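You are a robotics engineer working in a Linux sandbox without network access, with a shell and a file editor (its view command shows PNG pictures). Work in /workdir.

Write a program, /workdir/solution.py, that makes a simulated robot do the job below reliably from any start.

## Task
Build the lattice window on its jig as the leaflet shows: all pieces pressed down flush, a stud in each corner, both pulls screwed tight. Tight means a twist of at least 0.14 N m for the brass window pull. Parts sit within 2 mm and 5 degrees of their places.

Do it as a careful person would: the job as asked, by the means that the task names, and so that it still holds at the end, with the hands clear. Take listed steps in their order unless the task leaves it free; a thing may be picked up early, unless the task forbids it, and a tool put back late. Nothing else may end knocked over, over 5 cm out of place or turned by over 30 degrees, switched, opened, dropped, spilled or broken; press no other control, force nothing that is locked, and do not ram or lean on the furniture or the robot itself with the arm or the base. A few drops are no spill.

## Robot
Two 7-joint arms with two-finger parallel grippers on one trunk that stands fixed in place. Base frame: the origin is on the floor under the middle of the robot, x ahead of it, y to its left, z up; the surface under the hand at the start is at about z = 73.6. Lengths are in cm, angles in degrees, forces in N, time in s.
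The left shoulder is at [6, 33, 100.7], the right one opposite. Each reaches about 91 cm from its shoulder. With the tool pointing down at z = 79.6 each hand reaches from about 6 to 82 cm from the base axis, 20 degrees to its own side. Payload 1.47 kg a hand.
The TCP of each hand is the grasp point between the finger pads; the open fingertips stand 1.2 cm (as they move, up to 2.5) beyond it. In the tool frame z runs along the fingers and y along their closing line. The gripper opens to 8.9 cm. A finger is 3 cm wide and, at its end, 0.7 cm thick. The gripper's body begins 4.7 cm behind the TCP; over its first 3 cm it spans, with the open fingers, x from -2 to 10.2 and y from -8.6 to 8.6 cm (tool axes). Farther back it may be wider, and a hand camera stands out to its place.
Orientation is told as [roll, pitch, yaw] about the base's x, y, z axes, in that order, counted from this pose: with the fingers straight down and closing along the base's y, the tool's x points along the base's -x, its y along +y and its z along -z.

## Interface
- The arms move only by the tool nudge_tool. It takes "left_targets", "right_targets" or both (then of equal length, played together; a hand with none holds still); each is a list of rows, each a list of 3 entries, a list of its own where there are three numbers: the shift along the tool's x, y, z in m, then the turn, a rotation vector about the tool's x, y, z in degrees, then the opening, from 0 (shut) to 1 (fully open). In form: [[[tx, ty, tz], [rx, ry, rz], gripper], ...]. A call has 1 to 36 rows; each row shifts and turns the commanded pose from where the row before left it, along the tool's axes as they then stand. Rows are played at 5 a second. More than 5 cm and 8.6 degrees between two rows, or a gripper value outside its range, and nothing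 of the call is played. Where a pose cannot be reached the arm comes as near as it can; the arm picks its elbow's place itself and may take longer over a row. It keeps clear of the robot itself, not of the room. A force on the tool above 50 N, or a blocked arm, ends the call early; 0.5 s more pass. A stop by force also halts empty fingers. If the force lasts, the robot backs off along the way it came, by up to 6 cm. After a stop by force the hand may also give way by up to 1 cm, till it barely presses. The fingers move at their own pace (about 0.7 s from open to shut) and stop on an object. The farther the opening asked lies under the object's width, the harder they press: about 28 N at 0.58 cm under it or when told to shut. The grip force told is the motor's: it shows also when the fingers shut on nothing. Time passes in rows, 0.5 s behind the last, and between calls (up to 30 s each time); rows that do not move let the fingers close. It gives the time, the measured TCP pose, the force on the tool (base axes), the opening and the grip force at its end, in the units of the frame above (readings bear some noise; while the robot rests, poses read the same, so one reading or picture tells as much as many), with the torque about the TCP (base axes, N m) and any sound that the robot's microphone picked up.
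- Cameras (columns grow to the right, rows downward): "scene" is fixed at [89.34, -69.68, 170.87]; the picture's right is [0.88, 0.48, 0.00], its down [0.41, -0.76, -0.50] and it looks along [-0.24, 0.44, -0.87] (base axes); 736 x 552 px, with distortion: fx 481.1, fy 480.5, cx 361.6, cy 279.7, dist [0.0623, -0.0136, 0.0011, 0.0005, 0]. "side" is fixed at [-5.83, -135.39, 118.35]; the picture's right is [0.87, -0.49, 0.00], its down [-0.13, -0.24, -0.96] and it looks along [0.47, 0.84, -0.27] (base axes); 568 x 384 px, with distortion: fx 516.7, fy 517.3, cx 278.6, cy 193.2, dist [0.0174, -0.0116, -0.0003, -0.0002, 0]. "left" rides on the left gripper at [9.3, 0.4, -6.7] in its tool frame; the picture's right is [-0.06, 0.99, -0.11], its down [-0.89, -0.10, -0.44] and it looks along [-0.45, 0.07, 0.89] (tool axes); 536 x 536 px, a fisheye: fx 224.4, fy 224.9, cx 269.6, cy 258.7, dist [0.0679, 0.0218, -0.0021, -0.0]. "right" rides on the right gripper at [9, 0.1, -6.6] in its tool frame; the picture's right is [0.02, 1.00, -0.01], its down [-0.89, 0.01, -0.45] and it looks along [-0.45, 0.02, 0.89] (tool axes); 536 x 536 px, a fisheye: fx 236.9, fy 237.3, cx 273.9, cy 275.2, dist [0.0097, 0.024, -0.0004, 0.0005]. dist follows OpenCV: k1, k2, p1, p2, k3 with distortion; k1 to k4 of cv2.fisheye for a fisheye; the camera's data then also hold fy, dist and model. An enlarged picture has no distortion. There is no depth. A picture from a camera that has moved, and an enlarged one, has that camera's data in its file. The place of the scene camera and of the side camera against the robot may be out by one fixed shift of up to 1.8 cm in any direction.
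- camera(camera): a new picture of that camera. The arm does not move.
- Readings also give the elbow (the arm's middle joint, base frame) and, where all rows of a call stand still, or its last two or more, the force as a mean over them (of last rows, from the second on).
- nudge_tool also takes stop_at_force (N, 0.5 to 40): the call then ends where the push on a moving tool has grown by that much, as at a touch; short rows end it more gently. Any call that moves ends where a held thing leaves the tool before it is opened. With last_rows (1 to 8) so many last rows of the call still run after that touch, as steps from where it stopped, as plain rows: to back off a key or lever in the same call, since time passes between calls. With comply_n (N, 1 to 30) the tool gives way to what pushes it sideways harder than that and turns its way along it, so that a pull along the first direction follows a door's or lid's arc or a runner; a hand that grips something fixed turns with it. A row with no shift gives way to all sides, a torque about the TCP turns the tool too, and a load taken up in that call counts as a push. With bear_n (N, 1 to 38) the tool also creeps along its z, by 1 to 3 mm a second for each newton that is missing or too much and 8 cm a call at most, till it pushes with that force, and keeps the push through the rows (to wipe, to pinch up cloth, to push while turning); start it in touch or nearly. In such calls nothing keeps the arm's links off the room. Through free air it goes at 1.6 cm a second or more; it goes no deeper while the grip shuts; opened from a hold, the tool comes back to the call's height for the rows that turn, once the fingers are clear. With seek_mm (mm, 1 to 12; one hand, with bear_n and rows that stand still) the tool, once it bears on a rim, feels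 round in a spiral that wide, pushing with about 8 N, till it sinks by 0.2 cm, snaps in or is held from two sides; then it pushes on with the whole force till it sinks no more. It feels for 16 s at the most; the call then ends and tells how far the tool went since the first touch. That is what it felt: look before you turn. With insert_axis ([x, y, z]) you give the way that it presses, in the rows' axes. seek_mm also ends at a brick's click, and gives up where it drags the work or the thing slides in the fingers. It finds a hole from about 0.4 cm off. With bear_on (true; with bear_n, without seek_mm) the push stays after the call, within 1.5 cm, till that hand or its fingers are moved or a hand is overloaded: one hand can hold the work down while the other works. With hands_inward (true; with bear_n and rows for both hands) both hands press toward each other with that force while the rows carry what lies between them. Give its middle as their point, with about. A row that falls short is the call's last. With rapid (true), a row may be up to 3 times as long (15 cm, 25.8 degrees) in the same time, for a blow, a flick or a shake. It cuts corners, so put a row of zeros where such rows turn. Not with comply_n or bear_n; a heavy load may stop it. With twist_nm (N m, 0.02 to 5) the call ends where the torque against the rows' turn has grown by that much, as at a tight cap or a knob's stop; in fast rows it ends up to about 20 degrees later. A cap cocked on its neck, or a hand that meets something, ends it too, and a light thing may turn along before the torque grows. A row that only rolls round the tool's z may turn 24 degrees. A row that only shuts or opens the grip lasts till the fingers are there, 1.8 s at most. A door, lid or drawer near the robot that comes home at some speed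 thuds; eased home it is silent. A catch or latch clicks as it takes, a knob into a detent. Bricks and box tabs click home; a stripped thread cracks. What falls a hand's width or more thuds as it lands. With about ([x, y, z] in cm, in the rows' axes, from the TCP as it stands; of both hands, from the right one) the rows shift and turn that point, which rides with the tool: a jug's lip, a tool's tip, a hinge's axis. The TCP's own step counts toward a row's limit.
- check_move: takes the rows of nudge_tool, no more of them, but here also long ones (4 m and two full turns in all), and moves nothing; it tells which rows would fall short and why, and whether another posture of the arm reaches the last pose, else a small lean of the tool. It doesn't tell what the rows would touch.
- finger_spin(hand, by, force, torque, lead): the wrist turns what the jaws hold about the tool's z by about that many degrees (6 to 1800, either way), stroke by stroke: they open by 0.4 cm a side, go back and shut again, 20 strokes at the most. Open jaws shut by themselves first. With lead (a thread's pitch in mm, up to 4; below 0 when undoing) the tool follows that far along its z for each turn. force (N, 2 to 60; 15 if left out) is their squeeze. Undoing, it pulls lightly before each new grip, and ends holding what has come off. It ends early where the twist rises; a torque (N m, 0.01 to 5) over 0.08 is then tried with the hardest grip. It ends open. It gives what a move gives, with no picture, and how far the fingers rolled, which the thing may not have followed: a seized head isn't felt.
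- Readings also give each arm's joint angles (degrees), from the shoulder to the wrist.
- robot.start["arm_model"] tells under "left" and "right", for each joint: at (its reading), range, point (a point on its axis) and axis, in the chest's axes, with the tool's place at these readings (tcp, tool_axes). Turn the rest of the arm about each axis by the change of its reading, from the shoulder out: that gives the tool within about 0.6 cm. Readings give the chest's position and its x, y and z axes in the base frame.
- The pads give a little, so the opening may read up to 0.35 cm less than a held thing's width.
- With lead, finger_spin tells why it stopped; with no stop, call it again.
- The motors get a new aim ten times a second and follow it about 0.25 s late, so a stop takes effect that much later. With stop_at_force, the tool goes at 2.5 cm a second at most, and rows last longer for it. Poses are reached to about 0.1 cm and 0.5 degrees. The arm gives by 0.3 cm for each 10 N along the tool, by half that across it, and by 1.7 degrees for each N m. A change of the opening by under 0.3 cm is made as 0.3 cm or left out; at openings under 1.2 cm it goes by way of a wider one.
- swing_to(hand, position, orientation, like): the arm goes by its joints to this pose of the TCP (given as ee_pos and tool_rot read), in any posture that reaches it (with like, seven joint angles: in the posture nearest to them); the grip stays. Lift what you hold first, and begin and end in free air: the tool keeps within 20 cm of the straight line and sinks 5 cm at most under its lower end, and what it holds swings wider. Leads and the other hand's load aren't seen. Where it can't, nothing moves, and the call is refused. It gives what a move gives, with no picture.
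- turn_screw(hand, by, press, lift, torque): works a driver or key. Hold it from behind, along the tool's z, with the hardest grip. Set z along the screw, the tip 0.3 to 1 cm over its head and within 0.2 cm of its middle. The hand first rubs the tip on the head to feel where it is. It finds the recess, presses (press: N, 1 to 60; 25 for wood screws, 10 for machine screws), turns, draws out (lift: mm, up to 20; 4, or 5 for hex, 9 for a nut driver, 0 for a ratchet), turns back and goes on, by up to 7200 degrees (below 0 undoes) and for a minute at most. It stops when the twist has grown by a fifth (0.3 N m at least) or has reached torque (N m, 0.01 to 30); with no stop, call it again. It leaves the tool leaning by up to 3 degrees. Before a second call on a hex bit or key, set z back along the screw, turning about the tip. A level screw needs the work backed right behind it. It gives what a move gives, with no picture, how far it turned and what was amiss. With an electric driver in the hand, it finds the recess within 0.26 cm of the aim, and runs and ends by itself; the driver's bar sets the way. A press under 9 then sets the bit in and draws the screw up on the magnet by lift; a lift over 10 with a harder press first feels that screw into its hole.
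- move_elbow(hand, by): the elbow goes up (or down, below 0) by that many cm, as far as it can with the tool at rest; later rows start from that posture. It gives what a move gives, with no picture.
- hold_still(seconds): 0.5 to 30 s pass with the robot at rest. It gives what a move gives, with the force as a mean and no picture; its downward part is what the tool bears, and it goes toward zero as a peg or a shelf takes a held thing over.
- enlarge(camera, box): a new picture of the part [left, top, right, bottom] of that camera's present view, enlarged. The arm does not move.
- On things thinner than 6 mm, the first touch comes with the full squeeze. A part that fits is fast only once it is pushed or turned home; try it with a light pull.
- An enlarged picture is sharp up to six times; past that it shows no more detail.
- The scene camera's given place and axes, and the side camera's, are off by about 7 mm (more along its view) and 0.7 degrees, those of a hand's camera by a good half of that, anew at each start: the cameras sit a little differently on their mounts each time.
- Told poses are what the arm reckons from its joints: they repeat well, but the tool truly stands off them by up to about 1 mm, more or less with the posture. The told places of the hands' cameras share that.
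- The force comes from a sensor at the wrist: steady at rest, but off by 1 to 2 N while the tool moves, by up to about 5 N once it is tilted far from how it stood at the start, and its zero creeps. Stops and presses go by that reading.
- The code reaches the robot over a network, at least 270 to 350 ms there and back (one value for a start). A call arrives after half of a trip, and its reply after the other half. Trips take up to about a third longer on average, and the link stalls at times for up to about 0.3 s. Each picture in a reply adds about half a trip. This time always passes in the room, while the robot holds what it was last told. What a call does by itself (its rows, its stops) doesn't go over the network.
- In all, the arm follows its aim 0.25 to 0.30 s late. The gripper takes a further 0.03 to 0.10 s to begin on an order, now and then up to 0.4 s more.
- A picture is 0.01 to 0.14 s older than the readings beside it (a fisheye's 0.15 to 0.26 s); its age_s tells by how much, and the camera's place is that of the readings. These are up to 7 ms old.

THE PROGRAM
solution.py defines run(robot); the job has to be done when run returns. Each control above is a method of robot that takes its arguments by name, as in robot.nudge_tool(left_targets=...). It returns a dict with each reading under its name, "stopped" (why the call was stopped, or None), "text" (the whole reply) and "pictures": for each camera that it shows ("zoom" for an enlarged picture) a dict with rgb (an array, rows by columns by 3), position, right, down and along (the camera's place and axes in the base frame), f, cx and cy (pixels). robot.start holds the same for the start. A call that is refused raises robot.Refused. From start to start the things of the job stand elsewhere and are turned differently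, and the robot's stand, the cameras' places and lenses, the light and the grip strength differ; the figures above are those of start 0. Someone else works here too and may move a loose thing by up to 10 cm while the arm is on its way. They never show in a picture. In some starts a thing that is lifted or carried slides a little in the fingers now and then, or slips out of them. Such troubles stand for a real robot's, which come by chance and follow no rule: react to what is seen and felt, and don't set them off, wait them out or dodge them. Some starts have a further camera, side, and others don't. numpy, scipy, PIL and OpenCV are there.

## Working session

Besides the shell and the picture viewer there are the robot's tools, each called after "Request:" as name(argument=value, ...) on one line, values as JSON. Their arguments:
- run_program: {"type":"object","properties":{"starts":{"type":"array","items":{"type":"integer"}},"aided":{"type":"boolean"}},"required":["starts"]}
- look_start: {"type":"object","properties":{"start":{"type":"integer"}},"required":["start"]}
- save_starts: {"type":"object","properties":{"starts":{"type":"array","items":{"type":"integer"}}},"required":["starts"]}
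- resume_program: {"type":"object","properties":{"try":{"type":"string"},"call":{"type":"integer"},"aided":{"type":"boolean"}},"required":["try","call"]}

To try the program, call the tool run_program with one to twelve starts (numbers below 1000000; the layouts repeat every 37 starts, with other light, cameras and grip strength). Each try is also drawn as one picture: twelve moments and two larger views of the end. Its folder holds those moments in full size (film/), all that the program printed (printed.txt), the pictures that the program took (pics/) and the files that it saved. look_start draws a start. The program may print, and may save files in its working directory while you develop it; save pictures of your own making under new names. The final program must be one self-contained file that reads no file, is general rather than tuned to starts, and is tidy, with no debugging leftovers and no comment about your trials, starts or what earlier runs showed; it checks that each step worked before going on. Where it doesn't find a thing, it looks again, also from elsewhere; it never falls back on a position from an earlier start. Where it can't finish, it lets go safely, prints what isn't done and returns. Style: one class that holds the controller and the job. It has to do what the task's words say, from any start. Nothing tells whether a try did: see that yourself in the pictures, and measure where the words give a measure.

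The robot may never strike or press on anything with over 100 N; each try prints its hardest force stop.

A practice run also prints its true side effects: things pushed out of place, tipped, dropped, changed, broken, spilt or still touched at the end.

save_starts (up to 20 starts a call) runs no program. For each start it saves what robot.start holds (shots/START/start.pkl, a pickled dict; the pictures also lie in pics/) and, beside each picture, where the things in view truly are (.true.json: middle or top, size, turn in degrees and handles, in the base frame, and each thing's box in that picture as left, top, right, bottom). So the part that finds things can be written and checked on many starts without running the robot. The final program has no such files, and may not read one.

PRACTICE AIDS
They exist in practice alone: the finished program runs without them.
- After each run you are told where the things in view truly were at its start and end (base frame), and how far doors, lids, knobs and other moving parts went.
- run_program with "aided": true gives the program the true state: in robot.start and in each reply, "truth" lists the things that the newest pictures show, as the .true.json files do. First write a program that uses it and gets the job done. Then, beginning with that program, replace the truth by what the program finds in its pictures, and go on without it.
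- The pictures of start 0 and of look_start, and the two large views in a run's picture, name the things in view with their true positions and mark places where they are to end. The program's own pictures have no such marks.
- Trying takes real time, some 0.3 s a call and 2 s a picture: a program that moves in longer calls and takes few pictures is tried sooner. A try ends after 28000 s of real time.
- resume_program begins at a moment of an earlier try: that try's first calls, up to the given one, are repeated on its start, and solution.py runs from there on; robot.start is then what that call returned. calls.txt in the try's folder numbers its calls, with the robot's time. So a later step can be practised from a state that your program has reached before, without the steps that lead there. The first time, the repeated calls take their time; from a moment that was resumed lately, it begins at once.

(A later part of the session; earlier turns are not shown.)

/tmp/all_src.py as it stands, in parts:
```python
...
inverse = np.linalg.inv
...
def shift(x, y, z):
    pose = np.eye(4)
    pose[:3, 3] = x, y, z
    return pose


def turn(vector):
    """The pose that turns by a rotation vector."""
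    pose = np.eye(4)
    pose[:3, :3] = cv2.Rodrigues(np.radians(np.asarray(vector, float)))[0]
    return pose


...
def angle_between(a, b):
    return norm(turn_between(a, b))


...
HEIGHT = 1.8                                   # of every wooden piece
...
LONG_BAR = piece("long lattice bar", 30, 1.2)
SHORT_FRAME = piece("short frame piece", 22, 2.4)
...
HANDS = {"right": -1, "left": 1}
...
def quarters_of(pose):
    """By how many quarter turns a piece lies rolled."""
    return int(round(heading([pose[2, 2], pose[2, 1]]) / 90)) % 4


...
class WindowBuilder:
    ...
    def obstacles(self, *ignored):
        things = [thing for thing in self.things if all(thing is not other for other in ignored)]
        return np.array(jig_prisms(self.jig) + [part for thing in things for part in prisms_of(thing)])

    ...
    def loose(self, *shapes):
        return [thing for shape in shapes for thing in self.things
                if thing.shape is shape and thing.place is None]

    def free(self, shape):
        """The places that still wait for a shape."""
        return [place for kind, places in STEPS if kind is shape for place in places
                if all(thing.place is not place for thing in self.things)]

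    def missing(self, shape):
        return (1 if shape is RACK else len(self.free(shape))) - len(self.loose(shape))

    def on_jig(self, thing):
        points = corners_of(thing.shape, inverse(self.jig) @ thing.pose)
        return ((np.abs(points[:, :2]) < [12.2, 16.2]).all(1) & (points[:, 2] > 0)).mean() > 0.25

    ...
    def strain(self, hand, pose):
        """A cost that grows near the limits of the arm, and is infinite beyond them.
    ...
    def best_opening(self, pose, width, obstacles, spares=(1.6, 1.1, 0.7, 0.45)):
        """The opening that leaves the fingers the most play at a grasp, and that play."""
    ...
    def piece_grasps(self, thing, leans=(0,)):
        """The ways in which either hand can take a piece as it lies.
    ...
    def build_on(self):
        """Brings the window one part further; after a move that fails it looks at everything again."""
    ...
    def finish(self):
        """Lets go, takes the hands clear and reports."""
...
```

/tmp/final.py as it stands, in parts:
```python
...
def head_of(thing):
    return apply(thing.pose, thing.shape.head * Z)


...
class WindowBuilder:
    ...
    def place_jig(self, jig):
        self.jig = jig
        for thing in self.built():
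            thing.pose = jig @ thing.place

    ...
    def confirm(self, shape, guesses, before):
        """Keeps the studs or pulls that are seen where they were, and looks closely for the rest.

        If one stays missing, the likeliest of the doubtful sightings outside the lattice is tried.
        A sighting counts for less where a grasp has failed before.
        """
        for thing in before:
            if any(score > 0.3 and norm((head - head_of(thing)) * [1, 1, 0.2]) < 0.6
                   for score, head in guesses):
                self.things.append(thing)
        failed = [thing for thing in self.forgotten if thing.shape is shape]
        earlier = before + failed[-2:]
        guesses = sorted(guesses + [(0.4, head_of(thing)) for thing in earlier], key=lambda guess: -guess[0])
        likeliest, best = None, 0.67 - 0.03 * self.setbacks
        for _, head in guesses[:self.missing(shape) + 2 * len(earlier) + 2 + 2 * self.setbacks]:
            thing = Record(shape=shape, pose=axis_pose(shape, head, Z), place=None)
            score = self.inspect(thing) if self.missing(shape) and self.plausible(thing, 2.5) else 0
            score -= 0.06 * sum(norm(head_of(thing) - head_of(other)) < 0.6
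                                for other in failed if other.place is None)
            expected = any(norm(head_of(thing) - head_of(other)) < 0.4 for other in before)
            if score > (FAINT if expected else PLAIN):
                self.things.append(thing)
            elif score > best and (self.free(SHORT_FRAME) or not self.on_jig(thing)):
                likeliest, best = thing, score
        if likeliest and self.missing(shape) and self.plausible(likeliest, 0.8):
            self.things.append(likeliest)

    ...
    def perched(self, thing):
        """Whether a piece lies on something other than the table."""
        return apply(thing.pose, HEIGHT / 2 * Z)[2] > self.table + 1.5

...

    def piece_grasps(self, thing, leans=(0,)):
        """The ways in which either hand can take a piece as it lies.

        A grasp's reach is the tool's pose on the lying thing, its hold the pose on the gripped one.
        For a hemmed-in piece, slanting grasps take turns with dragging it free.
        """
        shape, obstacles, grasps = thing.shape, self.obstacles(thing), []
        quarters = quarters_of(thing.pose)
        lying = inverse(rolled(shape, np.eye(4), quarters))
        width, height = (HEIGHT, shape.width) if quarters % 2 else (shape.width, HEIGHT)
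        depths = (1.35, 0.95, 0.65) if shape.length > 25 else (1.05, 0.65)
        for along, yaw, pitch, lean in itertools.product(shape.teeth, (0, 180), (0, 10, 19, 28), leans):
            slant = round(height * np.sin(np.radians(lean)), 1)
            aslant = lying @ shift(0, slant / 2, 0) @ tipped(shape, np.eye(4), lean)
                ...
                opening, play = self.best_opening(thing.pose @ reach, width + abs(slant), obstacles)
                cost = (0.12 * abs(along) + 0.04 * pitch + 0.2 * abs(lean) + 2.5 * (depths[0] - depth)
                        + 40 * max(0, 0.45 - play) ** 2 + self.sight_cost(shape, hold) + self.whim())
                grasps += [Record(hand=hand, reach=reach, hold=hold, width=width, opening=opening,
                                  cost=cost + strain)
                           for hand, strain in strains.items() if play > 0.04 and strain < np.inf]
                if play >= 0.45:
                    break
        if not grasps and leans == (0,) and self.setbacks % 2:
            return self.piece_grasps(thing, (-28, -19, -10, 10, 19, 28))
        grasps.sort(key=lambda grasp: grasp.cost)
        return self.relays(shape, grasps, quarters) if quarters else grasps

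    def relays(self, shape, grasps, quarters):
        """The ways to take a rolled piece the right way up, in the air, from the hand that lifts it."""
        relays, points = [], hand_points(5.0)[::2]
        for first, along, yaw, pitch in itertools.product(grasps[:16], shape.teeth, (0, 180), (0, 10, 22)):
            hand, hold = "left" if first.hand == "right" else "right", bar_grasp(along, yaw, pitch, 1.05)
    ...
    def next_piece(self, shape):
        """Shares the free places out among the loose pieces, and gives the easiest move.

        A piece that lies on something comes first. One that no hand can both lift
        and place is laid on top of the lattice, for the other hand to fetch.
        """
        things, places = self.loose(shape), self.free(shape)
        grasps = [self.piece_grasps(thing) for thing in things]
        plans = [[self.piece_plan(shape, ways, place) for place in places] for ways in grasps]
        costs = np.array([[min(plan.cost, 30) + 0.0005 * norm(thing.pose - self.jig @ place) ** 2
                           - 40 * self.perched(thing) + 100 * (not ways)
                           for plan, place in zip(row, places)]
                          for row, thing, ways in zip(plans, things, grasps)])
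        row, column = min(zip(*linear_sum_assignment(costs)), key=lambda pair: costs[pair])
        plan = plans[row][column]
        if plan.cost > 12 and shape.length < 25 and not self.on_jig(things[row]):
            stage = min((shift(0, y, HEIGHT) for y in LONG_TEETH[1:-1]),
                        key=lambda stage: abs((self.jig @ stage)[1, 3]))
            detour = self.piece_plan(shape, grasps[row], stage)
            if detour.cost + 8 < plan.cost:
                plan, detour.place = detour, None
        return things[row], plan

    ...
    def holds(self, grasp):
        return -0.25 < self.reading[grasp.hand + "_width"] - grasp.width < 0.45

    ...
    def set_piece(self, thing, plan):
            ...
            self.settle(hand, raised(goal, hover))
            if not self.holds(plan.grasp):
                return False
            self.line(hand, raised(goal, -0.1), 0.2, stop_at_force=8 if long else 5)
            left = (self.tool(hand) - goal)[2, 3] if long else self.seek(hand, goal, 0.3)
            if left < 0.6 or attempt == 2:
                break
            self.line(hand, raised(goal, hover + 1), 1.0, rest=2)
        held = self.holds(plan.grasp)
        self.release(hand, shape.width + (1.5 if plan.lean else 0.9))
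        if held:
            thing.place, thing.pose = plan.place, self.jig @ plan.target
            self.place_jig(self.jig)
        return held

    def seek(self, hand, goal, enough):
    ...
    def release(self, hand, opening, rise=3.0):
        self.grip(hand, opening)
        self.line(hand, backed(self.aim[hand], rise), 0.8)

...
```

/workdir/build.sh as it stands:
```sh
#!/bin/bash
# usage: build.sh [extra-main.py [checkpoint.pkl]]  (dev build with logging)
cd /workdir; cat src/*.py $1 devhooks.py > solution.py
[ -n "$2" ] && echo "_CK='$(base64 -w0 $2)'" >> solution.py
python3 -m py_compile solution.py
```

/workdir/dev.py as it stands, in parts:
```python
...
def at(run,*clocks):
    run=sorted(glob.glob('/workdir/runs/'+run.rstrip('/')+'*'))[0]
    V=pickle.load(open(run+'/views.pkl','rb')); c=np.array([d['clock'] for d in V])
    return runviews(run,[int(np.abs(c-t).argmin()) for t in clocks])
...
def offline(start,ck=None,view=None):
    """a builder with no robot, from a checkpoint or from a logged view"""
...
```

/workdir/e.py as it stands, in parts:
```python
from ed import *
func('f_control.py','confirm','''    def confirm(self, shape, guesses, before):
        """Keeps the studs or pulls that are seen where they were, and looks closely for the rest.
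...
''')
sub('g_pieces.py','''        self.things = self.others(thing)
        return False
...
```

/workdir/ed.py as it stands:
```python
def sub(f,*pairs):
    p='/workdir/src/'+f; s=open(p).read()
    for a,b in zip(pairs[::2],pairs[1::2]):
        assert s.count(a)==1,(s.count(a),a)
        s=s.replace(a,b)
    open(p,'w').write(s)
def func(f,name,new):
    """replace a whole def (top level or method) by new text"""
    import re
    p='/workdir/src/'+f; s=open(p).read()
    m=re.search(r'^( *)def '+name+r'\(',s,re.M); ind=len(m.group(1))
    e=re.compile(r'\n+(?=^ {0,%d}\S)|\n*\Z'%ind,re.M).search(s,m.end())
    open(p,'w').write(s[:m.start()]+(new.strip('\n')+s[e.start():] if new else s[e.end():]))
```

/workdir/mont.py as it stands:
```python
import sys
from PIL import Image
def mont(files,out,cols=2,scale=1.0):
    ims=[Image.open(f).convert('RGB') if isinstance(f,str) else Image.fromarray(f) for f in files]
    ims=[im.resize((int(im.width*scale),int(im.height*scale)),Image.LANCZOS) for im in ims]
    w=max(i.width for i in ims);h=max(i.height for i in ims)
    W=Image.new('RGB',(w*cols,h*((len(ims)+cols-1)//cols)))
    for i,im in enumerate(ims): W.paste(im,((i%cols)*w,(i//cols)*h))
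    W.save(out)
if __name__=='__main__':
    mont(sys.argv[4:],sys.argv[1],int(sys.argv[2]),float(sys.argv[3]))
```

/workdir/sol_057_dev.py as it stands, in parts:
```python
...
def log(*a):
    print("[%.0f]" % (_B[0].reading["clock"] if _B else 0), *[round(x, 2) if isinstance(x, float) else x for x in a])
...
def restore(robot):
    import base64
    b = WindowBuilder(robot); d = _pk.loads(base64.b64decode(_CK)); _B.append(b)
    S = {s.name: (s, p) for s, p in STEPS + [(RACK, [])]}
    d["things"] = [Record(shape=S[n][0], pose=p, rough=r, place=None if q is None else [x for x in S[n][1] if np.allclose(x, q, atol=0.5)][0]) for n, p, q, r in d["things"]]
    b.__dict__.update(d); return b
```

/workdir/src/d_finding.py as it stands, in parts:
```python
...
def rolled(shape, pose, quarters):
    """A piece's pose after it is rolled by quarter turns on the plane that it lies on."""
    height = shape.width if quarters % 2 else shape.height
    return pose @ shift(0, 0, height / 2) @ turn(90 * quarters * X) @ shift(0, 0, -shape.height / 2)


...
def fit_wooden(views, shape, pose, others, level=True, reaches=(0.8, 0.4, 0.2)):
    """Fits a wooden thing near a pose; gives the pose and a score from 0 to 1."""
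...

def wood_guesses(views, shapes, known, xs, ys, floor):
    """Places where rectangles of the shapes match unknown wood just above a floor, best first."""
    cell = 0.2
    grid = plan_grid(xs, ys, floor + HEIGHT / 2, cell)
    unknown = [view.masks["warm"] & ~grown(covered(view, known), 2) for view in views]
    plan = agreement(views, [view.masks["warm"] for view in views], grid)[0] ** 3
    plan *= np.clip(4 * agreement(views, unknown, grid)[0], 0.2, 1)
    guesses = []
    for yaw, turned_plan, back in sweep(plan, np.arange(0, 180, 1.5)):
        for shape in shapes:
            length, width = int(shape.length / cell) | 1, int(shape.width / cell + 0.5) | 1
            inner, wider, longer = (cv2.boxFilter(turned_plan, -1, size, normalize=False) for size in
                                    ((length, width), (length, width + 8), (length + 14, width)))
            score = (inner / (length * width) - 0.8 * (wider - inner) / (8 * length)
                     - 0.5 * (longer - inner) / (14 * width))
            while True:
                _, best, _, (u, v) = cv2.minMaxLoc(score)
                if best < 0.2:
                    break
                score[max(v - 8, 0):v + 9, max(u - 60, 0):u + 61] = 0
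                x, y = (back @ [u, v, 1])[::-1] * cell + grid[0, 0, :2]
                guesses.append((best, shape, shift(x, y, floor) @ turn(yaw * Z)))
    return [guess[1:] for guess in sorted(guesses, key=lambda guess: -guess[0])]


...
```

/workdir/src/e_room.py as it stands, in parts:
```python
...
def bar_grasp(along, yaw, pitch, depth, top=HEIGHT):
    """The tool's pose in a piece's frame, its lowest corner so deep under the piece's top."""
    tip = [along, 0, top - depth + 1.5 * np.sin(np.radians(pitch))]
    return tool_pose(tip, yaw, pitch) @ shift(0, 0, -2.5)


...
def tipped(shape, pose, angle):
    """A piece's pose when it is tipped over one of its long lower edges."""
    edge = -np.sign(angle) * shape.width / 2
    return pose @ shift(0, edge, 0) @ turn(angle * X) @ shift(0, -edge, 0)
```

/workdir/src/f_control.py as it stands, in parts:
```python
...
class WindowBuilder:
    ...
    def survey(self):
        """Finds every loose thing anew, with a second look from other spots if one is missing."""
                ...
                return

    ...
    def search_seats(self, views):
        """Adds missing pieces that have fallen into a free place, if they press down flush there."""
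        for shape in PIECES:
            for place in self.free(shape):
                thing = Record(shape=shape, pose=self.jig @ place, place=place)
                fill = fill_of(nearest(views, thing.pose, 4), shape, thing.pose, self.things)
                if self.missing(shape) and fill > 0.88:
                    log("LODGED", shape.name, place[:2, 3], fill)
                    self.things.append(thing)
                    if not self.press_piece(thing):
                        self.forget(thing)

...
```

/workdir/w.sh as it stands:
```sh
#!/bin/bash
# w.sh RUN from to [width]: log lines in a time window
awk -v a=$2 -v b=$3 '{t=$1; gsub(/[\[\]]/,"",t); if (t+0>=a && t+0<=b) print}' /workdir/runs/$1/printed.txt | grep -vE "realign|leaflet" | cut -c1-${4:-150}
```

```bash
cd /workdir && PYTHONPATH=/workdir python3 - <<'EOF'
from ed import *
sub('d_finding.py','''def wood_guesses(''','''def right_way_up(views, thing, others):
    """Whether the outline of a piece matches its pose, and no worse than it would upside down."""
    upright, inverted = (fit_wooden(views, thing.shape, rolled(thing.shape, thing.pose, quarters), others,
                                    reaches=(0.3, 0.2))[1] for quarters in (0, 2))
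    log("  way up", thing.shape.name, upright, inverted)
    return upright > max(0.55, inverted - 0.02)


def wood_guesses(''')
sub('f_control.py','''"""Adds missing pieces that have fallen into a free place, if they press down flush there."""''',
'''"""Adds missing pieces that have fallen upright into a free place, if they press down flush."""''',
'''if self.missing(shape) and fill > 0.88:''','''if self.missing(shape) and fill > 0.88 and right_way_up(views, thing, self.things):''')
EOF
cat > x_go2.py <<'EOF'


def run(robot):
    b = restore(robot)
    b.setbacks = 1
    b.survey()
    while b.free(SHORT_FRAME) and b.build_on():
        pass
    b.finish()
EOF
./build.sh x_go2.py ck183.pkl
```

```text
(no output)
```

Request:
resume_program(try="069_start183", call=295)

```text
start 183: the program ran to its end; ended at 2571 s after 954 calls; force stops 0; side effects: none; picture: runs/070_start183/film.png
truly, at the start (base frame, cm): long frame piece middle [66.4, 18.7, 74.8], turned 3.0 degrees; long frame piece middle [65.8, 33.7, 74.8], turned -165.0 degrees; long lattice bar middle [80.2, -51.7, 74.8], turned 164.0 degrees; long lattice bar middle [62.9, -45.0, 74.8], turned -179.0 degrees; long lattice bar middle [62.2, -40.3, 74.8], turned 178.0 degrees; short frame piece middle [61.4, -63.5, 74.8], turned 35.0 degrees; short frame piece middle [70.2, 43.3, 74.8], turned 34.0 degrees; short lattice bar middle [68.9, -31.6, 74.8], turned 11.0 degrees; short lattice bar middle [76.9, 29.3, 74.8], turned -173.0 degrees; short lattice bar middle [64.9, -27.4, 74.8], turned -164.0 degrees; short lattice bar middle [65.1, 23.6, 74.8], turned 0.0 degrees; short lattice bar middle [67.0, -22.0, 74.8], turned -176.0 degrees; iron corner stud middle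 [54.8, -13.4, 75.4], turned -16.0 degrees; iron corner stud middle [54.2, 5.6, 75.4], turned 65.0 degrees; iron corner stud middle [52.5, -36.0, 75.4], turned 112.0 degrees; iron corner stud middle [56.8, -1.2, 75.2], turned -75.0 degrees
truly, at the end (base frame, cm): long frame piece middle [79.6, -2.4, 76.0], turned 91.0 degrees; long frame piece middle [60.0, -2.7, 76.0], turned 91.0 degrees; long lattice bar middle [68.8, -2.6, 76.4], turned 94.0 degrees; long lattice bar middle [70.9, -2.7, 76.4], turned -85.0 degrees; long lattice bar middle [65.2, -2.6, 76.0], turned -89.0 degrees; short frame piece middle [61.4, -63.5, 74.8], turned 35.0 degrees; short frame piece middle [70.2, 43.3, 74.8], turned 34.0 degrees; short lattice bar middle [68.9, -31.6, 74.8], turned 11.0 degrees; short lattice bar middle [76.9, 29.3, 74.8], turned -173.0 degrees; short lattice bar middle [64.9, -27.4, 74.8], turned -164.0 degrees; short lattice bar middle [65.1, 23.6, 74.8], turned 0.0 degrees; short lattice bar middle [67.0, -22.0, 74.8], turned -176.0 degrees; iron corner stud middle [54.8, -13.4, 75.4], turned -16.0 degrees; iron corner stud middle [54.2, 5.6, 75.4], turned 65.0 degrees; iron corner stud middle [52.5, -36.0, 75.4], turned 112.0 degrees; iron corner stud middle [66.9, 19.1, 74.7], turned -65.0 degrees
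ece, 5 x short lattice bar, 4 x stud, 2 x pull.
                                                                                                                                                                                                                                                                                                                                                                                                                                                                                                                                                                                                                                                                                                                                                                                                                                                                                                                                                                                                                                                                                                                                                                                                                                                                                                                                                                                                                                                                                                                                                                                                                                                                                                                                                                                                                                                                                                                                                                                                                                                                                                                                                                                                                                                                                                                                                                                                                                                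                                                                                                  .
```

```bash
cd /workdir && ./w.sh 070_start183 0 1150 190 | grep -v '^[ .]*$' | head -70
```

```text
[609]   wood long lattice bar [69.48 -3.06 73.94] 87.81 [0.25]
[609]   wood short frame piece [ 66.89 -59.82  73.86] 35.36 [0.25]
[609]   wood short frame piece [69.28  0.74 73.92] 87.7 [0.35]
[609]   wood short frame piece [91.26 12.9  73.9 ] 162.0 [0.]
[609]   wood long lattice bar [ 67.16 -58.95  73.89] 35.26 [0.13]
[609]   wood long lattice bar [84.91 17.14 73.9 ] 147.8 [0.01]
[609]   way up long lattice bar 0.37 0.61
[609]   wood long lattice bar [70.06 -2.97 76.  ] 88.8 [0.68 0.59 0.54 0.57 0.78 0.86 0.92 0.99]
[609]   wood short frame piece [ 66.91 -59.85  73.81] 35.24 [0.24 0.23 0.16 0.19 0.26 0.2  0.18 0.19]
[609]   wood short frame piece [90.75 13.28 74.3 ] 162.0 [0. 0. 0. 0. 0. 0. 0. 0.]
[609]   wood short frame piece [ 68.25 -11.74  75.59] 88.87 [0.22 0.29 0.27 0.27 0.21 0.22 0.2  0.19]
[609]   wood short frame piece [69.58  8.46 74.69] 88.79 [0.21 0.13 0.1  0.16 0.16 0.15 0.12 0.15]
[609]   wood short frame piece [ 61.51 -63.37  77.48] 34.94 [0.56 0.64 0.43 0.53 0.7  0.47 0.56 0.58]
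[609]   wood short frame piece [96.8  12.81 75.6 ] 168.0 [0. 0. 0. 0. 0. 0. 0. 0.]
[609]   wood short frame piece [ 62.37 -62.73  77.56] 35.4 [0.41 0.17 0.18 0.13 0.5  0.23 0.19 0.13]
[609]   wood short frame piece [97.73 14.   76.9 ] 172.5 [0. 0. 0. 0. 0. 0. 0. 0.]
[609]   wood short frame piece [ 66.91 -59.85  73.81] 35.24 [0.24 0.23 0.16 0.19 0.26 0.2  0.18 0.19]
[609]   wood short frame piece [90.75 13.28 74.3 ] 162.0 [0. 0. 0. 0. 0. 0. 0. 0.]
[609]   wood short frame piece [ 61.51 -63.37  77.48] 34.94 [0.56 0.64 0.43 0.53 0.7  0.47 0.56 0.58]
[636] inspect piece long lattice bar [ 80.24 -51.74  74.84] [0.92 0.39 0.68 0.39 0.92 0.52 0.38 0.26 0.68 0.28 0.37 0.46] -> 0 [ 0. -0.  1.] view 10
[646] inspect piece long lattice bar [69.27 -2.94 76.42] [0.14 0.04 0.13 0.22 0.89 0.66 0.54 0.52 0.51 0.48 0.75 0.76] -> 3 [-0.02 -0.88  0.47] view 13
[649]   elbow right [89.8, 19.4, -51.3, 133.1, -6.2, 15.7, 48.2] -> [77.1, 15.5, -39.7, 132.5, -21.1, 17.1, 59.3] 
[663] inspect piece short frame piece [70.13 43.37 74.8 ] [0.81 0.26 0.49 0.24 0.81 0.42 0.55 0.48 0.49 0.5  0.55 0.51] -> 0 [-0. -0.  1.] view 16
[676] inspect piece short frame piece [ 61.49 -63.47  76.58] [0.98 0.39 0.6  0.38 0.38 0.35 0.34 0.39 0.26 0.44 0.25 0.29] -> 0 [-0.  0.  1.] view 19
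[685] inspect piece short lattice bar [ 68.83 -31.65  74.83] [0.91 0.34 0.6  0.34 0.91 0.44 0.33 0.26 0.61 0.24 0.36 0.44] -> 0 [-0.  0.  1.] view 22
[694] inspect piece short lattice bar [ 66.94 -22.05  74.91] [0.83 0.32 0.55 0.32 0.83 0.41 0.29 0.31 0.56 0.42 0.32 0.44] -> 0 [0. 0. 1.] view 25
[711] inspect piece short lattice bar [65.14 23.67 74.86] [0.9  0.35 0.6  0.41 0.9  0.42 0.35 0.27 0.61 0.49 0.4  0.49] -> 0 [-0. -0.  1.] view 28
[714]   elbow left [-57.1, 20.7, 46.7, 131.7, -42.3, 12.1, 24.2] -> [-49.2, 17.8, 39.2, 132.9, -31.7, 9.9, 16.3] 
[727] inspect piece short lattice bar [ 64.91 -27.45  74.89] [0.95 0.38 0.64 0.36 0.95 0.45 0.35 0.31 0.64 0.25 0.36 0.45] -> 0 [0. 0. 1.] view 31
[742] inspect piece short lattice bar [76.88 29.4  74.87] [0.9  0.35 0.62 0.38 0.9  0.41 0.46 0.31 0.62 0.49 0.41 0.49] -> 0 [-0.  0.  1.] view 34
[755] inspect pull [49.61  1.39  3.85] [0. 0. 1.] 0.87 views 37 ALT
[765] inspect pull [49.59 -3.66  3.85] [0. 0. 1.] 0.85 views 40 ALT
[776] inspect stud [56.44 -1.12  0.99] [-0.83  0.01 -0.55] 0.83 views 43 
[790] inspect stud [ 52.48 -35.99   1.97] [0. 0. 1.] 0.93 views 46 
[799]   elbow left [-0.8, 18.0, 51.3, 131.4, -63.9, 36.2, 100.3] -> [10.2, 14.6, 39.5, 132.1, -59.2, 32.5, 97.6] 
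[804] inspect stud [54.18  5.65  2.04] [0. 0. 1.] 0.94 views 49 
[816]   elbow right [-28.1, 19.9, 50.3, 132.1, -68.0, 24.1, 78.5] -> [-20.9, 17.2, 42.5, 132.7, -64.0, 21.1, 76.2] 
[818]   elbow right [-20.9, 17.2, 42.5, 132.7, -64.0, 21.1, 76.2] -> [1.1, 13.2, 19.7, 134.1, -53.7, 15.5, 69.6] 
[820] inspect stud [ 54.78 -13.37   2.02] [0. 0. 1.] 0.94 views 52 
[820] survey missing [] views 0
[820] move stud 17.54 from [56.44 -1.12 74.89] [-0.83  0.01 -0.55] to [68.13 19.36 75.35] [-0.83 -0.48 -0.28] 0.01 3.3
[820] take stud left [0.07 0.   3.08] 4 3.3
[844]   closed  1.57 [ 0.02  0.01 -0.03]
[855]   lowered [-0.01  0.02  0.05] of 1.49 [0.0, 0.0, -0.5]
[867] inspect stud [66.41 18.92  0.69] [-0.91 -0.42 -0.03] 0.91 views 57 
[867] plan long lattice bar 0.76 [0. 0. 0.] 0
[867] take long lattice bar right [2.2  0.   0.71] 10 2.8
[883]   closed  1.2 [0.08 0.01 0.05]
[885]   DETOUR -3.0 [2.7 2.7 2.7] [3. 3. 3.]
[890]   in hand [0.03 0.   0.  ] [-0.    0.   -0.36] 1.0
[890]   jig seen [ 0.01  0.01 -0.02] [-0.04  0.01  0.01] 0.76
[901]   lowered left 1.76 [ 0.1  -0.04] [-0.3, 0.2, 1.6] None
[902]   in hand [-0.04  0.    0.  ] [-0.    0.    0.01] 1.0
[902]   jig seen [ 0.07  0.   -0.01] [-0.01  0.01  0.01] 0.72
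[912]   lowered left 1.74 [0.03 0.01] [-0.5, 0.2, 0.8] None
[914]   in hand [0.01 0.   0.  ] [-0.    0.    0.01] 1.0
[914]   jig seen [ 0.05 -0.02 -0.01] [-0.02  0.02  0.01] 0.74
[924]   lowered left 1.72 [-0.02 -0.04] [-0.3, 0.6, 0.8] None
[931] plan long lattice bar inf
[931] DRAG long lattice bar [69.24 -3.   76.42] [-1.32  5.34  0.  ] right
[945]   dragged [-0.4, 1.0, 2.8] [-1.39  5.5   1.19]
[947] SETBACK 1
A move for part 5 failed; looking at everything again.
[959]   elbow right [36.5, -27.6, -48.3, 150.7, -34.2, 27.1, 14.9] -> [10.9, -20.7, -21.3, 152.4, -7.4, 22.6, -4.6] 
[982]   THERE? long lattice bar 8125 0.69
[982]   wood short frame piece [ 67.56 -59.33  73.88] 35.38 [0.2]
[982]   wood long lattice bar [71.22 -2.96 73.91] 92.1 [0.19]
[982]   wood long lattice bar [66.97  2.52 73.91] 91.33 [0.53]
[982]   wood short frame piece [67.47 -1.02 73.87] 90.27 [0.4]
[982]   wood short frame piece [71.32 -6.82 73.91] 89.68 [0.12]
```

```bash
cd /workdir && ls shots | xargs; grep -E "plan |DRAG|SETBACK|handed|lowered|closed|inspect piece long" runs/070_start183/printed.txt | sed -n '10,70p' | cut -c1-175; sed -n 1,70p src/e_room.py
```

```text
0 1 10 11 111 112 113 114 115 116 117 118 119 12 120 121 122 123 124 125 126 127 128 129 13 130 14 15 16 17 18 19 2 3 4 5 6 7 8 80 81 82 83 84 85 86 87 88 89 9 90 91 92 93 94 95 96 97 98 99
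[931] plan long lattice bar inf
[931] DRAG long lattice bar [69.24 -3.   76.42] [-1.32  5.34  0.  ] right
[947] SETBACK 1
[1013] inspect piece long lattice bar [67.28  2.91 76.39] [0.3  0.33 0.25 0.83 0.92 0.71 0.47 0.4  0.47 0.51 0.6  0.52] -> 3 [ 0.03 -1.    0.  ] view 76
[1138] inspect piece long lattice bar [70.54 -2.77 76.49] [0.19 0.29 0.17 0.98 0.98 0.65 0.46 0.52 0.56 0.53 0.67 0.97] -> 3 [-0. -1.  0.] view 104
[1150] inspect piece long lattice bar [67.34  2.91 76.32] [0.24 0.36 0.23 0.86 0.87 0.53 0.56 0.48 0.5  0.46 0.47 0.76] -> 3 [ 0.03 -1.   -0.  ] view 107
[1162] plan long lattice bar 2.91 [0. 0. 0.] 0
[1181]   closed  1.79 [ 0.05  0.04 -0.01]
[1197]   handed right None [1.2, [0.5, 0.1, 1.5], 1.79, [0.5, 1.1, 0.0]]
[1220]   lowered left 1.94 [-0.02  0.03] [-0.7, 0.7, 1.2] None
[1231]   lowered left 1.93 [-0.01  0.01] [0.1, 0.7, 0.6] None
[1242]   lowered left 1.95 [0.   0.01] [-0.2, 0.8, 0.8] None
[1250] plan long lattice bar 2.7 [4.6  0.   0.07] 7
[1258] SETBACK 2
[1474] SETBACK 3
[1628]   closed stopped in row 7 (right hand): the force on the tool changed 4.83 [0.05 0.04 0.48]
[1630] SETBACK 4
[1786]   closed stopped in row 7 (right hand): the force on the tool changed 4.93 [-0.01 -0.02  0.77]
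[1789] SETBACK 5
[1988] SETBACK 6
[2145] SETBACK 7
[2278] SETBACK 8
[2378] SETBACK 9
[2560]   closed stopped in row 6 (right hand): the force on the tool changed 3.97 [0.02 0.02 1.08]
# ---------------------------------------------------------------- room for the hand

@functools.lru_cache(maxsize=None)
def hand_points(opening):
    """Points on the undersides of the fingers, gripper, camera and wrist, in the tool's frame."""
    pad, tip = opening / 2, tip_depth(opening)
    across, links = np.linspace(-1.5, 1.5, 9), np.linspace(0, 1, 6)[:, None]
    side = np.vstack([
        box(across, (pad, pad + 0.35, pad + 0.7), (tip, tip - 0.55)),
        box(across, (pad, pad + 0.9, pad + 1.25), (tip - 1.1,)),
        box(across[::2], (pad, pad + 1.25), (tip - 2, tip - 3, tip - 4.3)),
        *[(1 - links) * [1.5 * x, pad + 1.5, tip - 4.3] + links * [x, 6.3 + 0.26 * opening, tip - 7.4]
          for x in (-1, 1)]])
    return np.vstack([side, side * [1, -1, 1],
                      box((-2, 0, 2), np.linspace(-5.5, 5.5, 7), (-4.8,)),
                      box((-5.2,), (-1.7, 0, 1.7), (-9, -13.5)),
                      box((9.2, 10.2), (-1.6, 0, 1.6), (-5.9,)),
                      box((7.6, 11.7), (-1.6, 0, 1.6), (-7.9,)),
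                      lathe((5.5, -19), (6.5, -24), (6.5, -28))[::2]])


def prism(middle, direction, half_length, half_width, radius, top):
    """An obstacle: a rounded rectangle that stands on the table."""
    yaw = np.radians(heading(direction))
    return [*middle[:2], np.cos(yaw), np.sin(yaw), half_length, half_width, radius, top]


def prisms_of(thing):
    shape, pose = thing.shape, thing.pose
    if shape.turned:
        return [prism(apply(pose, solid).mean(0), pose[:3, 2],
                      np.ptp(solid[:, 2]) / 2 * norm(pose[:2, 2]) * 0.6, 0, solid[:, 0].max(),
                      apply(pose, solid)[:, 2].max()) for solid in shape.solids]
    across = np.cross(Z, pose[:3, 0])
    cuts = np.linspace(-0.5, 0.5, 2 if abs(pose[2, 0]) < 0.01 else 7) * shape.length
    parts = [apply(pose, box(ends, (-shape.width / 2, shape.width / 2), (0, shape.height)))
             for ends in zip(cuts, cuts[1:])]
    return [prism(part.mean(0), pose[:3, 0], (cuts[1] - cuts[0]) / 2, np.ptp(part @ across) / 2,
                  0, part[:, 2].max()) for part in parts]


def jig_prisms(jig):
    solids = GUIDES.solids + [box((-12.2, 12.2), (-16.2, 16.2), (0,))]
    return [prism(apply(jig, solid).mean(0), jig[:3, 0], *np.ptp(solid[:, :2], axis=0) / 2,
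                  0, apply(jig, solid)[:, 2].max()) for solid in solids]


def gap_to(prisms, points):
    """The least distance of points from obstacles, below zero inside one; 3 cm at the most."""
    points = points[points[:, 2] < prisms[:, 7].max() + 3]
    if not len(points):
        return 3.0
    middle = points[:, :2].mean(0)
    span = norm(points[:, :2] - middle, axis=1).max() + norm(prisms[:, 4:6], axis=1) + 4
    x, y, cos, sin, length, width, radius, top = prisms[norm(prisms[:, :2] - middle, axis=1) < span].T
    dx, dy, above = points[:, :1] - x, points[:, 1:2] - y, points[:, 2:] - top
    a, b = np.abs(dx * cos + dy * sin) - length, np.abs(dy * cos - dx * sin) - width
    beside = np.hypot(np.maximum(a, 0), np.maximum(b, 0)) + np.minimum(np.maximum(a, b), 0) - radius
    gaps = np.hypot(np.maximum(beside, 0), np.maximum(above, 0)) + np.minimum(np.maximum(beside, above), 0)
    return float(gaps.min(initial=3.0))


def backed(pose, distance):
    """A tool's pose raised along its finger pads, as nearly straight up as they allow."""
    up = Z - pose[2, 1] * pose[:3, 1]
    return shift(*distance * up / norm(up)) @ pose


def bar_grasp(along, yaw, pitch, depth, top=HEIGHT):
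    """The tool's pose in a piece's frame, its lowest corner so deep under the piece's top."""
```

Request:
save_starts(starts=[183])

```text
shots/183: start.pkl, pics/000_scene.true.json, pics/000_right.true.json, pics/000_left.true.json, pics/000_side.true.json
```

```bash
cd /workdir && sed -n 70,92p src/e_room.py; cat > t36.py <<'EOF'
from dev import *
import time
v=at('070_start183',867)[0]
b=offline(183,view=v); b.setbacks=1
t=[t for t in b.loose(LONG_BAR) if b.on_jig(t)][0]
print(t.pose, quarters_of(t.pose))
rel=b.relays; 
def spy(shape,grasps,q):
    print('first grasps',len(grasps),[(g.hand[0],round(g.cost,1),round(angle_between((t.pose@g.reach)[:3,2],-Z)),g.opening) for g in grasps[:8]]); return rel(shape,grasps,q)
b.relays=spy
for sb in (0,1):
    b.setbacks=sb; t0=time.time(); print(len(b.piece_grasps(t)),time.time()-t0)
shape=t.shape; obstacles=b.obstacles(t)
for quarters in (3,0):
  lying = inverse(rolled(shape, np.eye(4), quarters)); width, height = (HEIGHT, shape.width) if quarters % 2 else (shape.width, HEIGHT)
  for lean in (-40,-28,-19,-10,0,10,19,28,40):
    slant = round(height * np.sin(np.radians(lean)), 1)
    aslant = lying @ shift(0, slant / 2, 0) @ tipped(shape, np.eye(4), lean)
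    out=[]
    for along in (-6.6,-2.2,2.2,6.6):
        pose=t.pose@aslant@bar_grasp(along,0,0,0.65,height)
        out.append(b.best_opening(pose,width+abs(slant),obstacles))
    print(quarters,lean,round(angle_between(pose[:3,2],-Z)),pose[:3,2],np.round([min(b.strain(h,pose@turn(y*Z)) for h in HANDS for y in (0,180))],1),np.round(out,2).tolist())
EOF
python3 t36.py;  ./w.sh 070_start183 1242 1260; ./w.sh 070_start183 1300 1476 | grep -v "  wood\|elbow" | head -30
```

```text
    """The tool's pose in a piece's frame, its lowest corner so deep under the piece's top."""
    tip = [along, 0, top - depth + 1.5 * np.sin(np.radians(pitch))]
    return tool_pose(tip, yaw, pitch) @ shift(0, 0, -2.5)


def hole(shape, pose, cost, place=None):
    """A target for a stud or pull, from the pose that it has when seated there."""
    mouth = apply(pose, shape.pin * Z)
    return Record(pose=pose, place=place, mouth=mouth, surface=mouth[2], leeway=shape.pin - 0.5,
                  spins=range(0, 360, 15), cost=cost)


def seated(proud):
    """Whether a press that stopped so far over a part's proper top found it neither proud nor gone."""
    return not (proud > FLUSH or proud < -2 * FLUSH)


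def tipped(shape, pose, angle):
    """A piece's pose when it is tipped over one of its long lower edges."""
    edge = -np.sign(angle) * shape.width / 2
    return pose @ shift(0, edge, 0) @ turn(angle * X) @ shift(0, -edge, 0)


[[ 0.02 -0.47 -0.88 70.04]
 [ 1.   -0.01  0.03 -3.02]
 [-0.02 -0.88  0.47 76.  ]
 [ 0.    0.    0.    1.  ]] 3
first grasps 0 []
0 0.004611015319824219
first grasps 122 [('r', np.float64(4.9), 20, np.float64(3.8)), ('r', np.float64(5.2), 12, np.float64(3.8)), ('r', np.float64(5.2), 28, np.float64(3.8)), ('r', np.float64(5.3), 28, np.float64(3.3)), ('r', np.float64(5.4), 20, np.float64(3.8)), ('r', np.float64(5.7), 12, np.float64(3.8)), ('r', np.float64(5.7), 28, np.float64(3.8)), ('r', np.float64(6.0), 1, np.float64(3.5))]
159 0.24196386337280273
3 -40 12 [ 0.21 -0.03 -0.98] [0.] [[3.7, 0.37], [3.3, 0.35], [3.3, 0.35], [3.3, 0.35]]
3 -28 1 [ 0.   -0.02 -1.  ] [0.1] [[3.5, 0.5], [4.0, 0.5], [4.0, 0.5], [4.0, 0.5]]
3 -19 9 [-0.15 -0.02 -0.99] [inf] [[3.8, 0.5], [3.8, 0.5], [3.8, 0.5], [3.8, 0.5]]
3 -10 18 [-0.3  -0.02 -0.95] [inf] [[3.6, 0.5], [3.6, 0.5], [3.6, 0.5], [3.1, 0.5]]
3 0 28 [-0.47 -0.01 -0.88] [inf] [[2.9, 0.42], [2.5, 0.35], [2.5, 0.28], [2.25, 0.22]]
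3 10 38 [-0.61 -0.01 -0.79] [inf] [[2.7, 0.23], [2.45, 0.19], [2.45, 0.09], [2.45, -0.01]]
3 19 47 [-0.73 -0.   -0.69] [inf] [[2.65, -0.26], [2.65, -0.37], [2.65, -0.47], [2.65, -0.57]]
3 28 56 [-0.83  0.   -0.56] [inf] [[2.85, -0.82], [2.85, -0.97], [4.0, -1.11], [4.0, -0.95]]
3 40 68 [-0.93  0.01 -0.38] [inf] [[3.05, -2.16], [3.05, -2.26], [3.05, -2.36], [3.05, -2.46]]
0 -40 102 [ 0.98 -0.01  0.21] [0.] [[4.0, -9.83], [4.0, -9.93], [4.0, -10.03], [4.0, -10.13]]
0 -28 90 [ 1.   -0.02  0.  ] [0.1] [[2.45, -4.21], [2.7, -4.35], [2.7, -4.5], [3.1, -4.65]]
0 -19 81 [ 0.99 -0.02 -0.15] [0.7] [[3.4, -3.29], [3.4, -3.44], [3.4, -3.59], [2.25, -3.72]]
0 -10 72 [ 0.95 -0.03 -0.3 ] [1.] [[1.95, -2.05], [1.95, -2.15], [1.95, -2.28], [2.2, -2.43]]
0 0 62 [ 0.88 -0.03 -0.47] [0.9] [[1.9, -1.17], [1.9, -1.17], [1.65, -1.18], [1.65, -1.26]]
0 10 52 [ 0.79 -0.03 -0.61] [0.4] [[3.1, -0.7], [1.95, -0.8], [1.95, -0.91], [1.95, -0.98]]
0 19 43 [ 0.69 -0.03 -0.73] [0.] [[2.25, -0.22], [2.25, -0.11], [2.25, 0.05], [2.25, 0.15]]
0 28 34 [ 0.56 -0.03 -0.83] [0.] [[2.45, 0.21], [2.45, 0.16], [2.45, 0.11], [2.45, 0.17]]
0 40 22 [ 0.38 -0.03 -0.93] [0.] [[2.85, 0.14], [2.85, 0.19], [2.85, 0.22], [3.1, 0.35]]
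[1242]   lowered left 1.95 [0.   0.01] [-0.2, 0.8, 0.8] None
[1250] plan long lattice bar 2.7 [4.6  0.   0.07] 7
[1250] take long lattice bar left [2.2  0.49 0.9 ] 10 3.4
[1258]   ENDS 3.7521484
[1258] SETBACK 2
[1337] inspect pull [ 71.74 -14.68   2.86] [-0.02 -0.96 -0.28] 0.67 views 131 ALT
[1350] inspect pull [ 64.09 -61.72   0.78] [ 0.  0. -1.] 0.39 views 134 ALT
[1359] inspect pull [ 69.34 -57.98   1.28] [ 0.69  0.48 -0.54] 0.53 views 137 
[1373] inspect pull [67.89  8.98  2.94] [0.04 0.97 0.22] 0.74 views 140 
[1386] inspect pull [ 71.62 -11.96   2.79] [-0.07  0.96 -0.28] 0.59 views 143 
[1396] inspect pull [67.9   4.54  2.69] [-0.02  0.97 -0.23] 0.85 views 146 
[1412] inspect stud [66.44 18.94  0.76] [-0.9  -0.44  0.01] 0.86 views 149 ALT
[1412] survey missing [('long lattice bar', 1), ('short frame piece', 1)] views 121
[1474] inspect piece short frame piece [ 61.43 -63.71  74.78] [0.98 0.38 0.6  0.39 0.98 0.5  0.54 0.68 0.6  0.33 0.54 0.53] -> 0 [-0. -0.  1.] view 16
[1474] survey missing [('long lattice bar', 1)] views 152
[1474] SETBACK 3
```

```bash
cd /workdir && for d in runs/05[3-9]_* runs/06[0-5]_*; do awk -v d=$d '/lowered left/{if($4>0.6){n++; if(n==3){f=3; print d, $0}} else n=0; next} f>0{print "    ", substr($0,1,130); f--; n=0}' $d/printed.txt; done | cut -c1-170 | head -30
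PYTHONPATH=/workdir python3 - <<'EOF'
from ed import *
sub('g_pieces.py','''    def piece_grasps(self, thing, leans=(0,)):''','''    def piece_grasps(self, thing, leans=(0,)):''',
'''        For a hemmed-in piece, slanting grasps take turns with dragging it free.
''','''        Slanting grasps serve for a piece that lies askew; for a hemmed-in one they take
        turns with dragging it free.
''',
'''        if not grasps and leans == (0,) and self.setbacks % 2:
            return self.piece_grasps(thing, (-28, -19, -10, 10, 19, 28))
        grasps.sort(key=lambda grasp: grasp.cost)
        return self.relays(shape, grasps, quarters) if quarters else grasps
''','''        grasps.sort(key=lambda grasp: grasp.cost)
        grasps = self.relays(shape, grasps, quarters) if quarters else grasps
        askew = np.abs(thing.pose[2, :3]).max() < 0.985
        if not grasps and leans == (0,) and (self.setbacks % 2 or askew and self.setbacks < 4):
            return self.piece_grasps(thing, (-28, -19, -10, 10, 19, 28))
        return grasps
''',
'''        A piece that lies on something comes first. One that no hand can both lift
        and place is laid on top of the lattice, for the other hand to fetch.''',
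'''        A piece that lies on the jig comes first, then one that lies on something else. One that
        no hand can both lift and place is laid on top of the lattice, for the other hand to fetch.''',
'''                           - 40 * self.perched(thing) + 100 * (not ways)''',
'''                           - 200 * self.on_jig(thing) - 40 * self.perched(thing) + 100 * (not ways)''',
'''        held = self.holds(plan.grasp)
        self.release(hand, shape.width + (1.5 if plan.lean else 0.9))
        if held:
            thing.place, thing.pose = plan.place, self.jig @ plan.target
            self.place_jig(self.jig)
        return held
''','''        sunk = self.holds(plan.grasp) and left < 0.6
        self.release(hand, shape.width + (1.5 if plan.lean else 0.9))
        if sunk:
            thing.place, thing.pose = plan.place, self.jig @ plan.target
            self.place_jig(self.jig)
        return sunk
''')
sub('f_control.py','''        earlier = before + failed[-2:]
        guesses = sorted(guesses + [(0.4, head_of(thing)) for thing in earlier], key=lambda guess: -guess[0])
''','''        earlier = [(1, head_of(thing)) for thing in before] + [(0.4, head_of(thing)) for thing in failed[-2:]]
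        guesses = sorted(guesses + earlier, key=lambda guess: -guess[0])
''')
EOF
./build.sh x_go2.py ck183.pkl; python3 final.py /tmp/lint.py
```

```text
runs/055_start89 [602]   lowered left 0.7 [0.06 0.11] [0.3, -0.2, 0.3] None
     [610]   press right [ 4.6 11.5  1.8] pitch 0.0 proud 0.61 [-0.2, -0.4, 0.8] None
     [611] SETBACK 1
     A move for part 4 failed; looking at everything again.
runs/055_start95 [386]   lowered left 0.61 [0.03 0.07] [-0.9, 0.7, 0.5] None
     [393]   press right [-4.6 11.5  1.8] pitch 0.0 proud 0.61 [-0.7, 0.0, 0.4] None
     [394] SETBACK 1
     A move for part 4 failed; looking at everything again.
runs/059_start121 [1090]   lowered left 1.14 [ 1.28 -0.67] [0.4, 0.5, 1.3] None
     [1097]   press right [  7.5 -13.8   1.8] pitch 20.0 proud 1.78 [-0.2, 0.1, 2.1] None
     [1098] SETBACK 2
     A move for part 6 failed; looking at everything again.
runs/059_start121 [1704]   lowered left 0.78 [ 0.04 -0.1 ] [-0.3, 1.8, 4.1] None
     [1710]   realign [-0.   -0.26  0.03]
     [1713]   press right [  7.5 -13.8   1.8] pitch 20.0 proud 1.79 [0.5, 0.9, 2.6] None
     [1714] SETBACK 4
runs/065_start161 [491]   lowered left 0.61 [ 0.06 -0.05] [0.7, 0.7, 0.3] None
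     [496]   elbow left [-5.1, 66.5, 44.0, 59.4, -16.5, 53.2, -63.6] -> [9.1, 59.2, 15.4, 59.4, 16.0, 53.2, -77.7] 
     [500]   press left [ 4.6 11.5  1.8] pitch 10.0 proud 0.08 [1.0, 0.3, 0.2] None
     [514]   press right [  4.6 -11.5   1.8] pitch 10.0 proud 0.65 [1.0, 0.4, 0.9] None
runs/065_start169 [490]   lowered left 0.74 [0.04 0.12] [0.5, -0.6, 0.5] None
     [498]   press right [-4.6 11.5  1.8] pitch 0.0 proud 0.65 [0.1, -0.7, 1.0] None
     [499] SETBACK 1
     A move for part 4 failed; looking at everything again.
2101 lines; long: []
unused globals []
unknown self attrs set()
```

Request:
resume_program(try="069_start183", call=295)

```text
start 183: the program ran to its end; ended at 3201 s after 1299 calls; force stops 0; side effects: none; picture: runs/072_start183/film.png
truly, at the start (base frame, cm): long frame piece middle [66.4, 18.7, 74.8], turned 3.0 degrees; long frame piece middle [65.8, 33.7, 74.8], turned -165.0 degrees; long lattice bar middle [80.2, -51.7, 74.8], turned 164.0 degrees; long lattice bar middle [62.9, -45.0, 74.8], turned -179.0 degrees; long lattice bar middle [62.2, -40.3, 74.8], turned 178.0 degrees; short frame piece middle [61.4, -63.5, 74.8], turned 35.0 degrees; short frame piece middle [70.2, 43.3, 74.8], turned 34.0 degrees; short lattice bar middle [68.9, -31.6, 74.8], turned 11.0 degrees; short lattice bar middle [76.9, 29.3, 74.8], turned -173.0 degrees; short lattice bar middle [64.9, -27.4, 74.8], turned -164.0 degrees; short lattice bar middle [65.1, 23.6, 74.8], turned 0.0 degrees; short lattice bar middle [67.0, -22.0, 74.8], turned -176.0 degrees; iron corner stud middle [54.8, -13.4, 75.4], turned -16.0 degrees; iron corner stud middle [54.2, 5.6, 75.4], turned 65.0 degrees; iron corner stud middle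 [52.5, -36.0, 75.4], turned 112.0 degrees; iron corner stud middle [56.8, -1.2, 75.2], turned -75.0 degrees
truly, at the end (base frame, cm): long frame piece middle [79.6, -2.4, 76.0], turned 91.0 degrees; long frame piece middle [60.0, -2.7, 76.0], turned 91.0 degrees; long lattice bar middle [74.5, -2.5, 77.0], turned 90.0 degrees; long lattice bar middle [69.8, -2.5, 76.0], turned -89.0 degrees; long lattice bar middle [65.2, -2.6, 76.0], turned -89.0 degrees; short frame piece middle [55.3, -7.3, 75.0], turned 97.0 degrees; short frame piece middle [69.7, 11.3, 76.0], turned 1.0 degrees; short lattice bar middle [68.9, -31.6, 74.8], turned 11.0 degrees; short lattice bar middle [76.9, 29.3, 74.8], turned -173.0 degrees; short lattice bar middle [64.9, -27.4, 74.8], turned -164.0 degrees; short lattice bar middle [65.1, 23.6, 74.8], turned 0.0 degrees; short lattice bar middle [67.0, -22.0, 74.8], turned -176.0 degrees; iron corner stud middle [53.3, -16.7, 74.7], turned 87.0 degrees; iron corner stud middle [54.2, 5.6, 75.4], turned 65.0 degrees; iron corner stud middle [52.5, -36.0, 75.4], turned 112.0 degrees; iron corner stud middle [67.1, 18.7, 74.7], turned -60.0 degrees
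ece, 5 x short lattice bar, 4 x stud, 2 x pull.
                                                                                                                                                                                                                                                                                                                                                                                                                                                                                                                                                                                                                                                                                                                                                                                                                                                                                                                                                                                                                                                                                                                                                                                                                                                                                                                                                                                                                                                                                                                                                                                                                                                                                                                                                                                                                                                                                                                                                                                                                                                                                                                                                                                                                                                                                                                                                                                                                                                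                                                                                                  .
```

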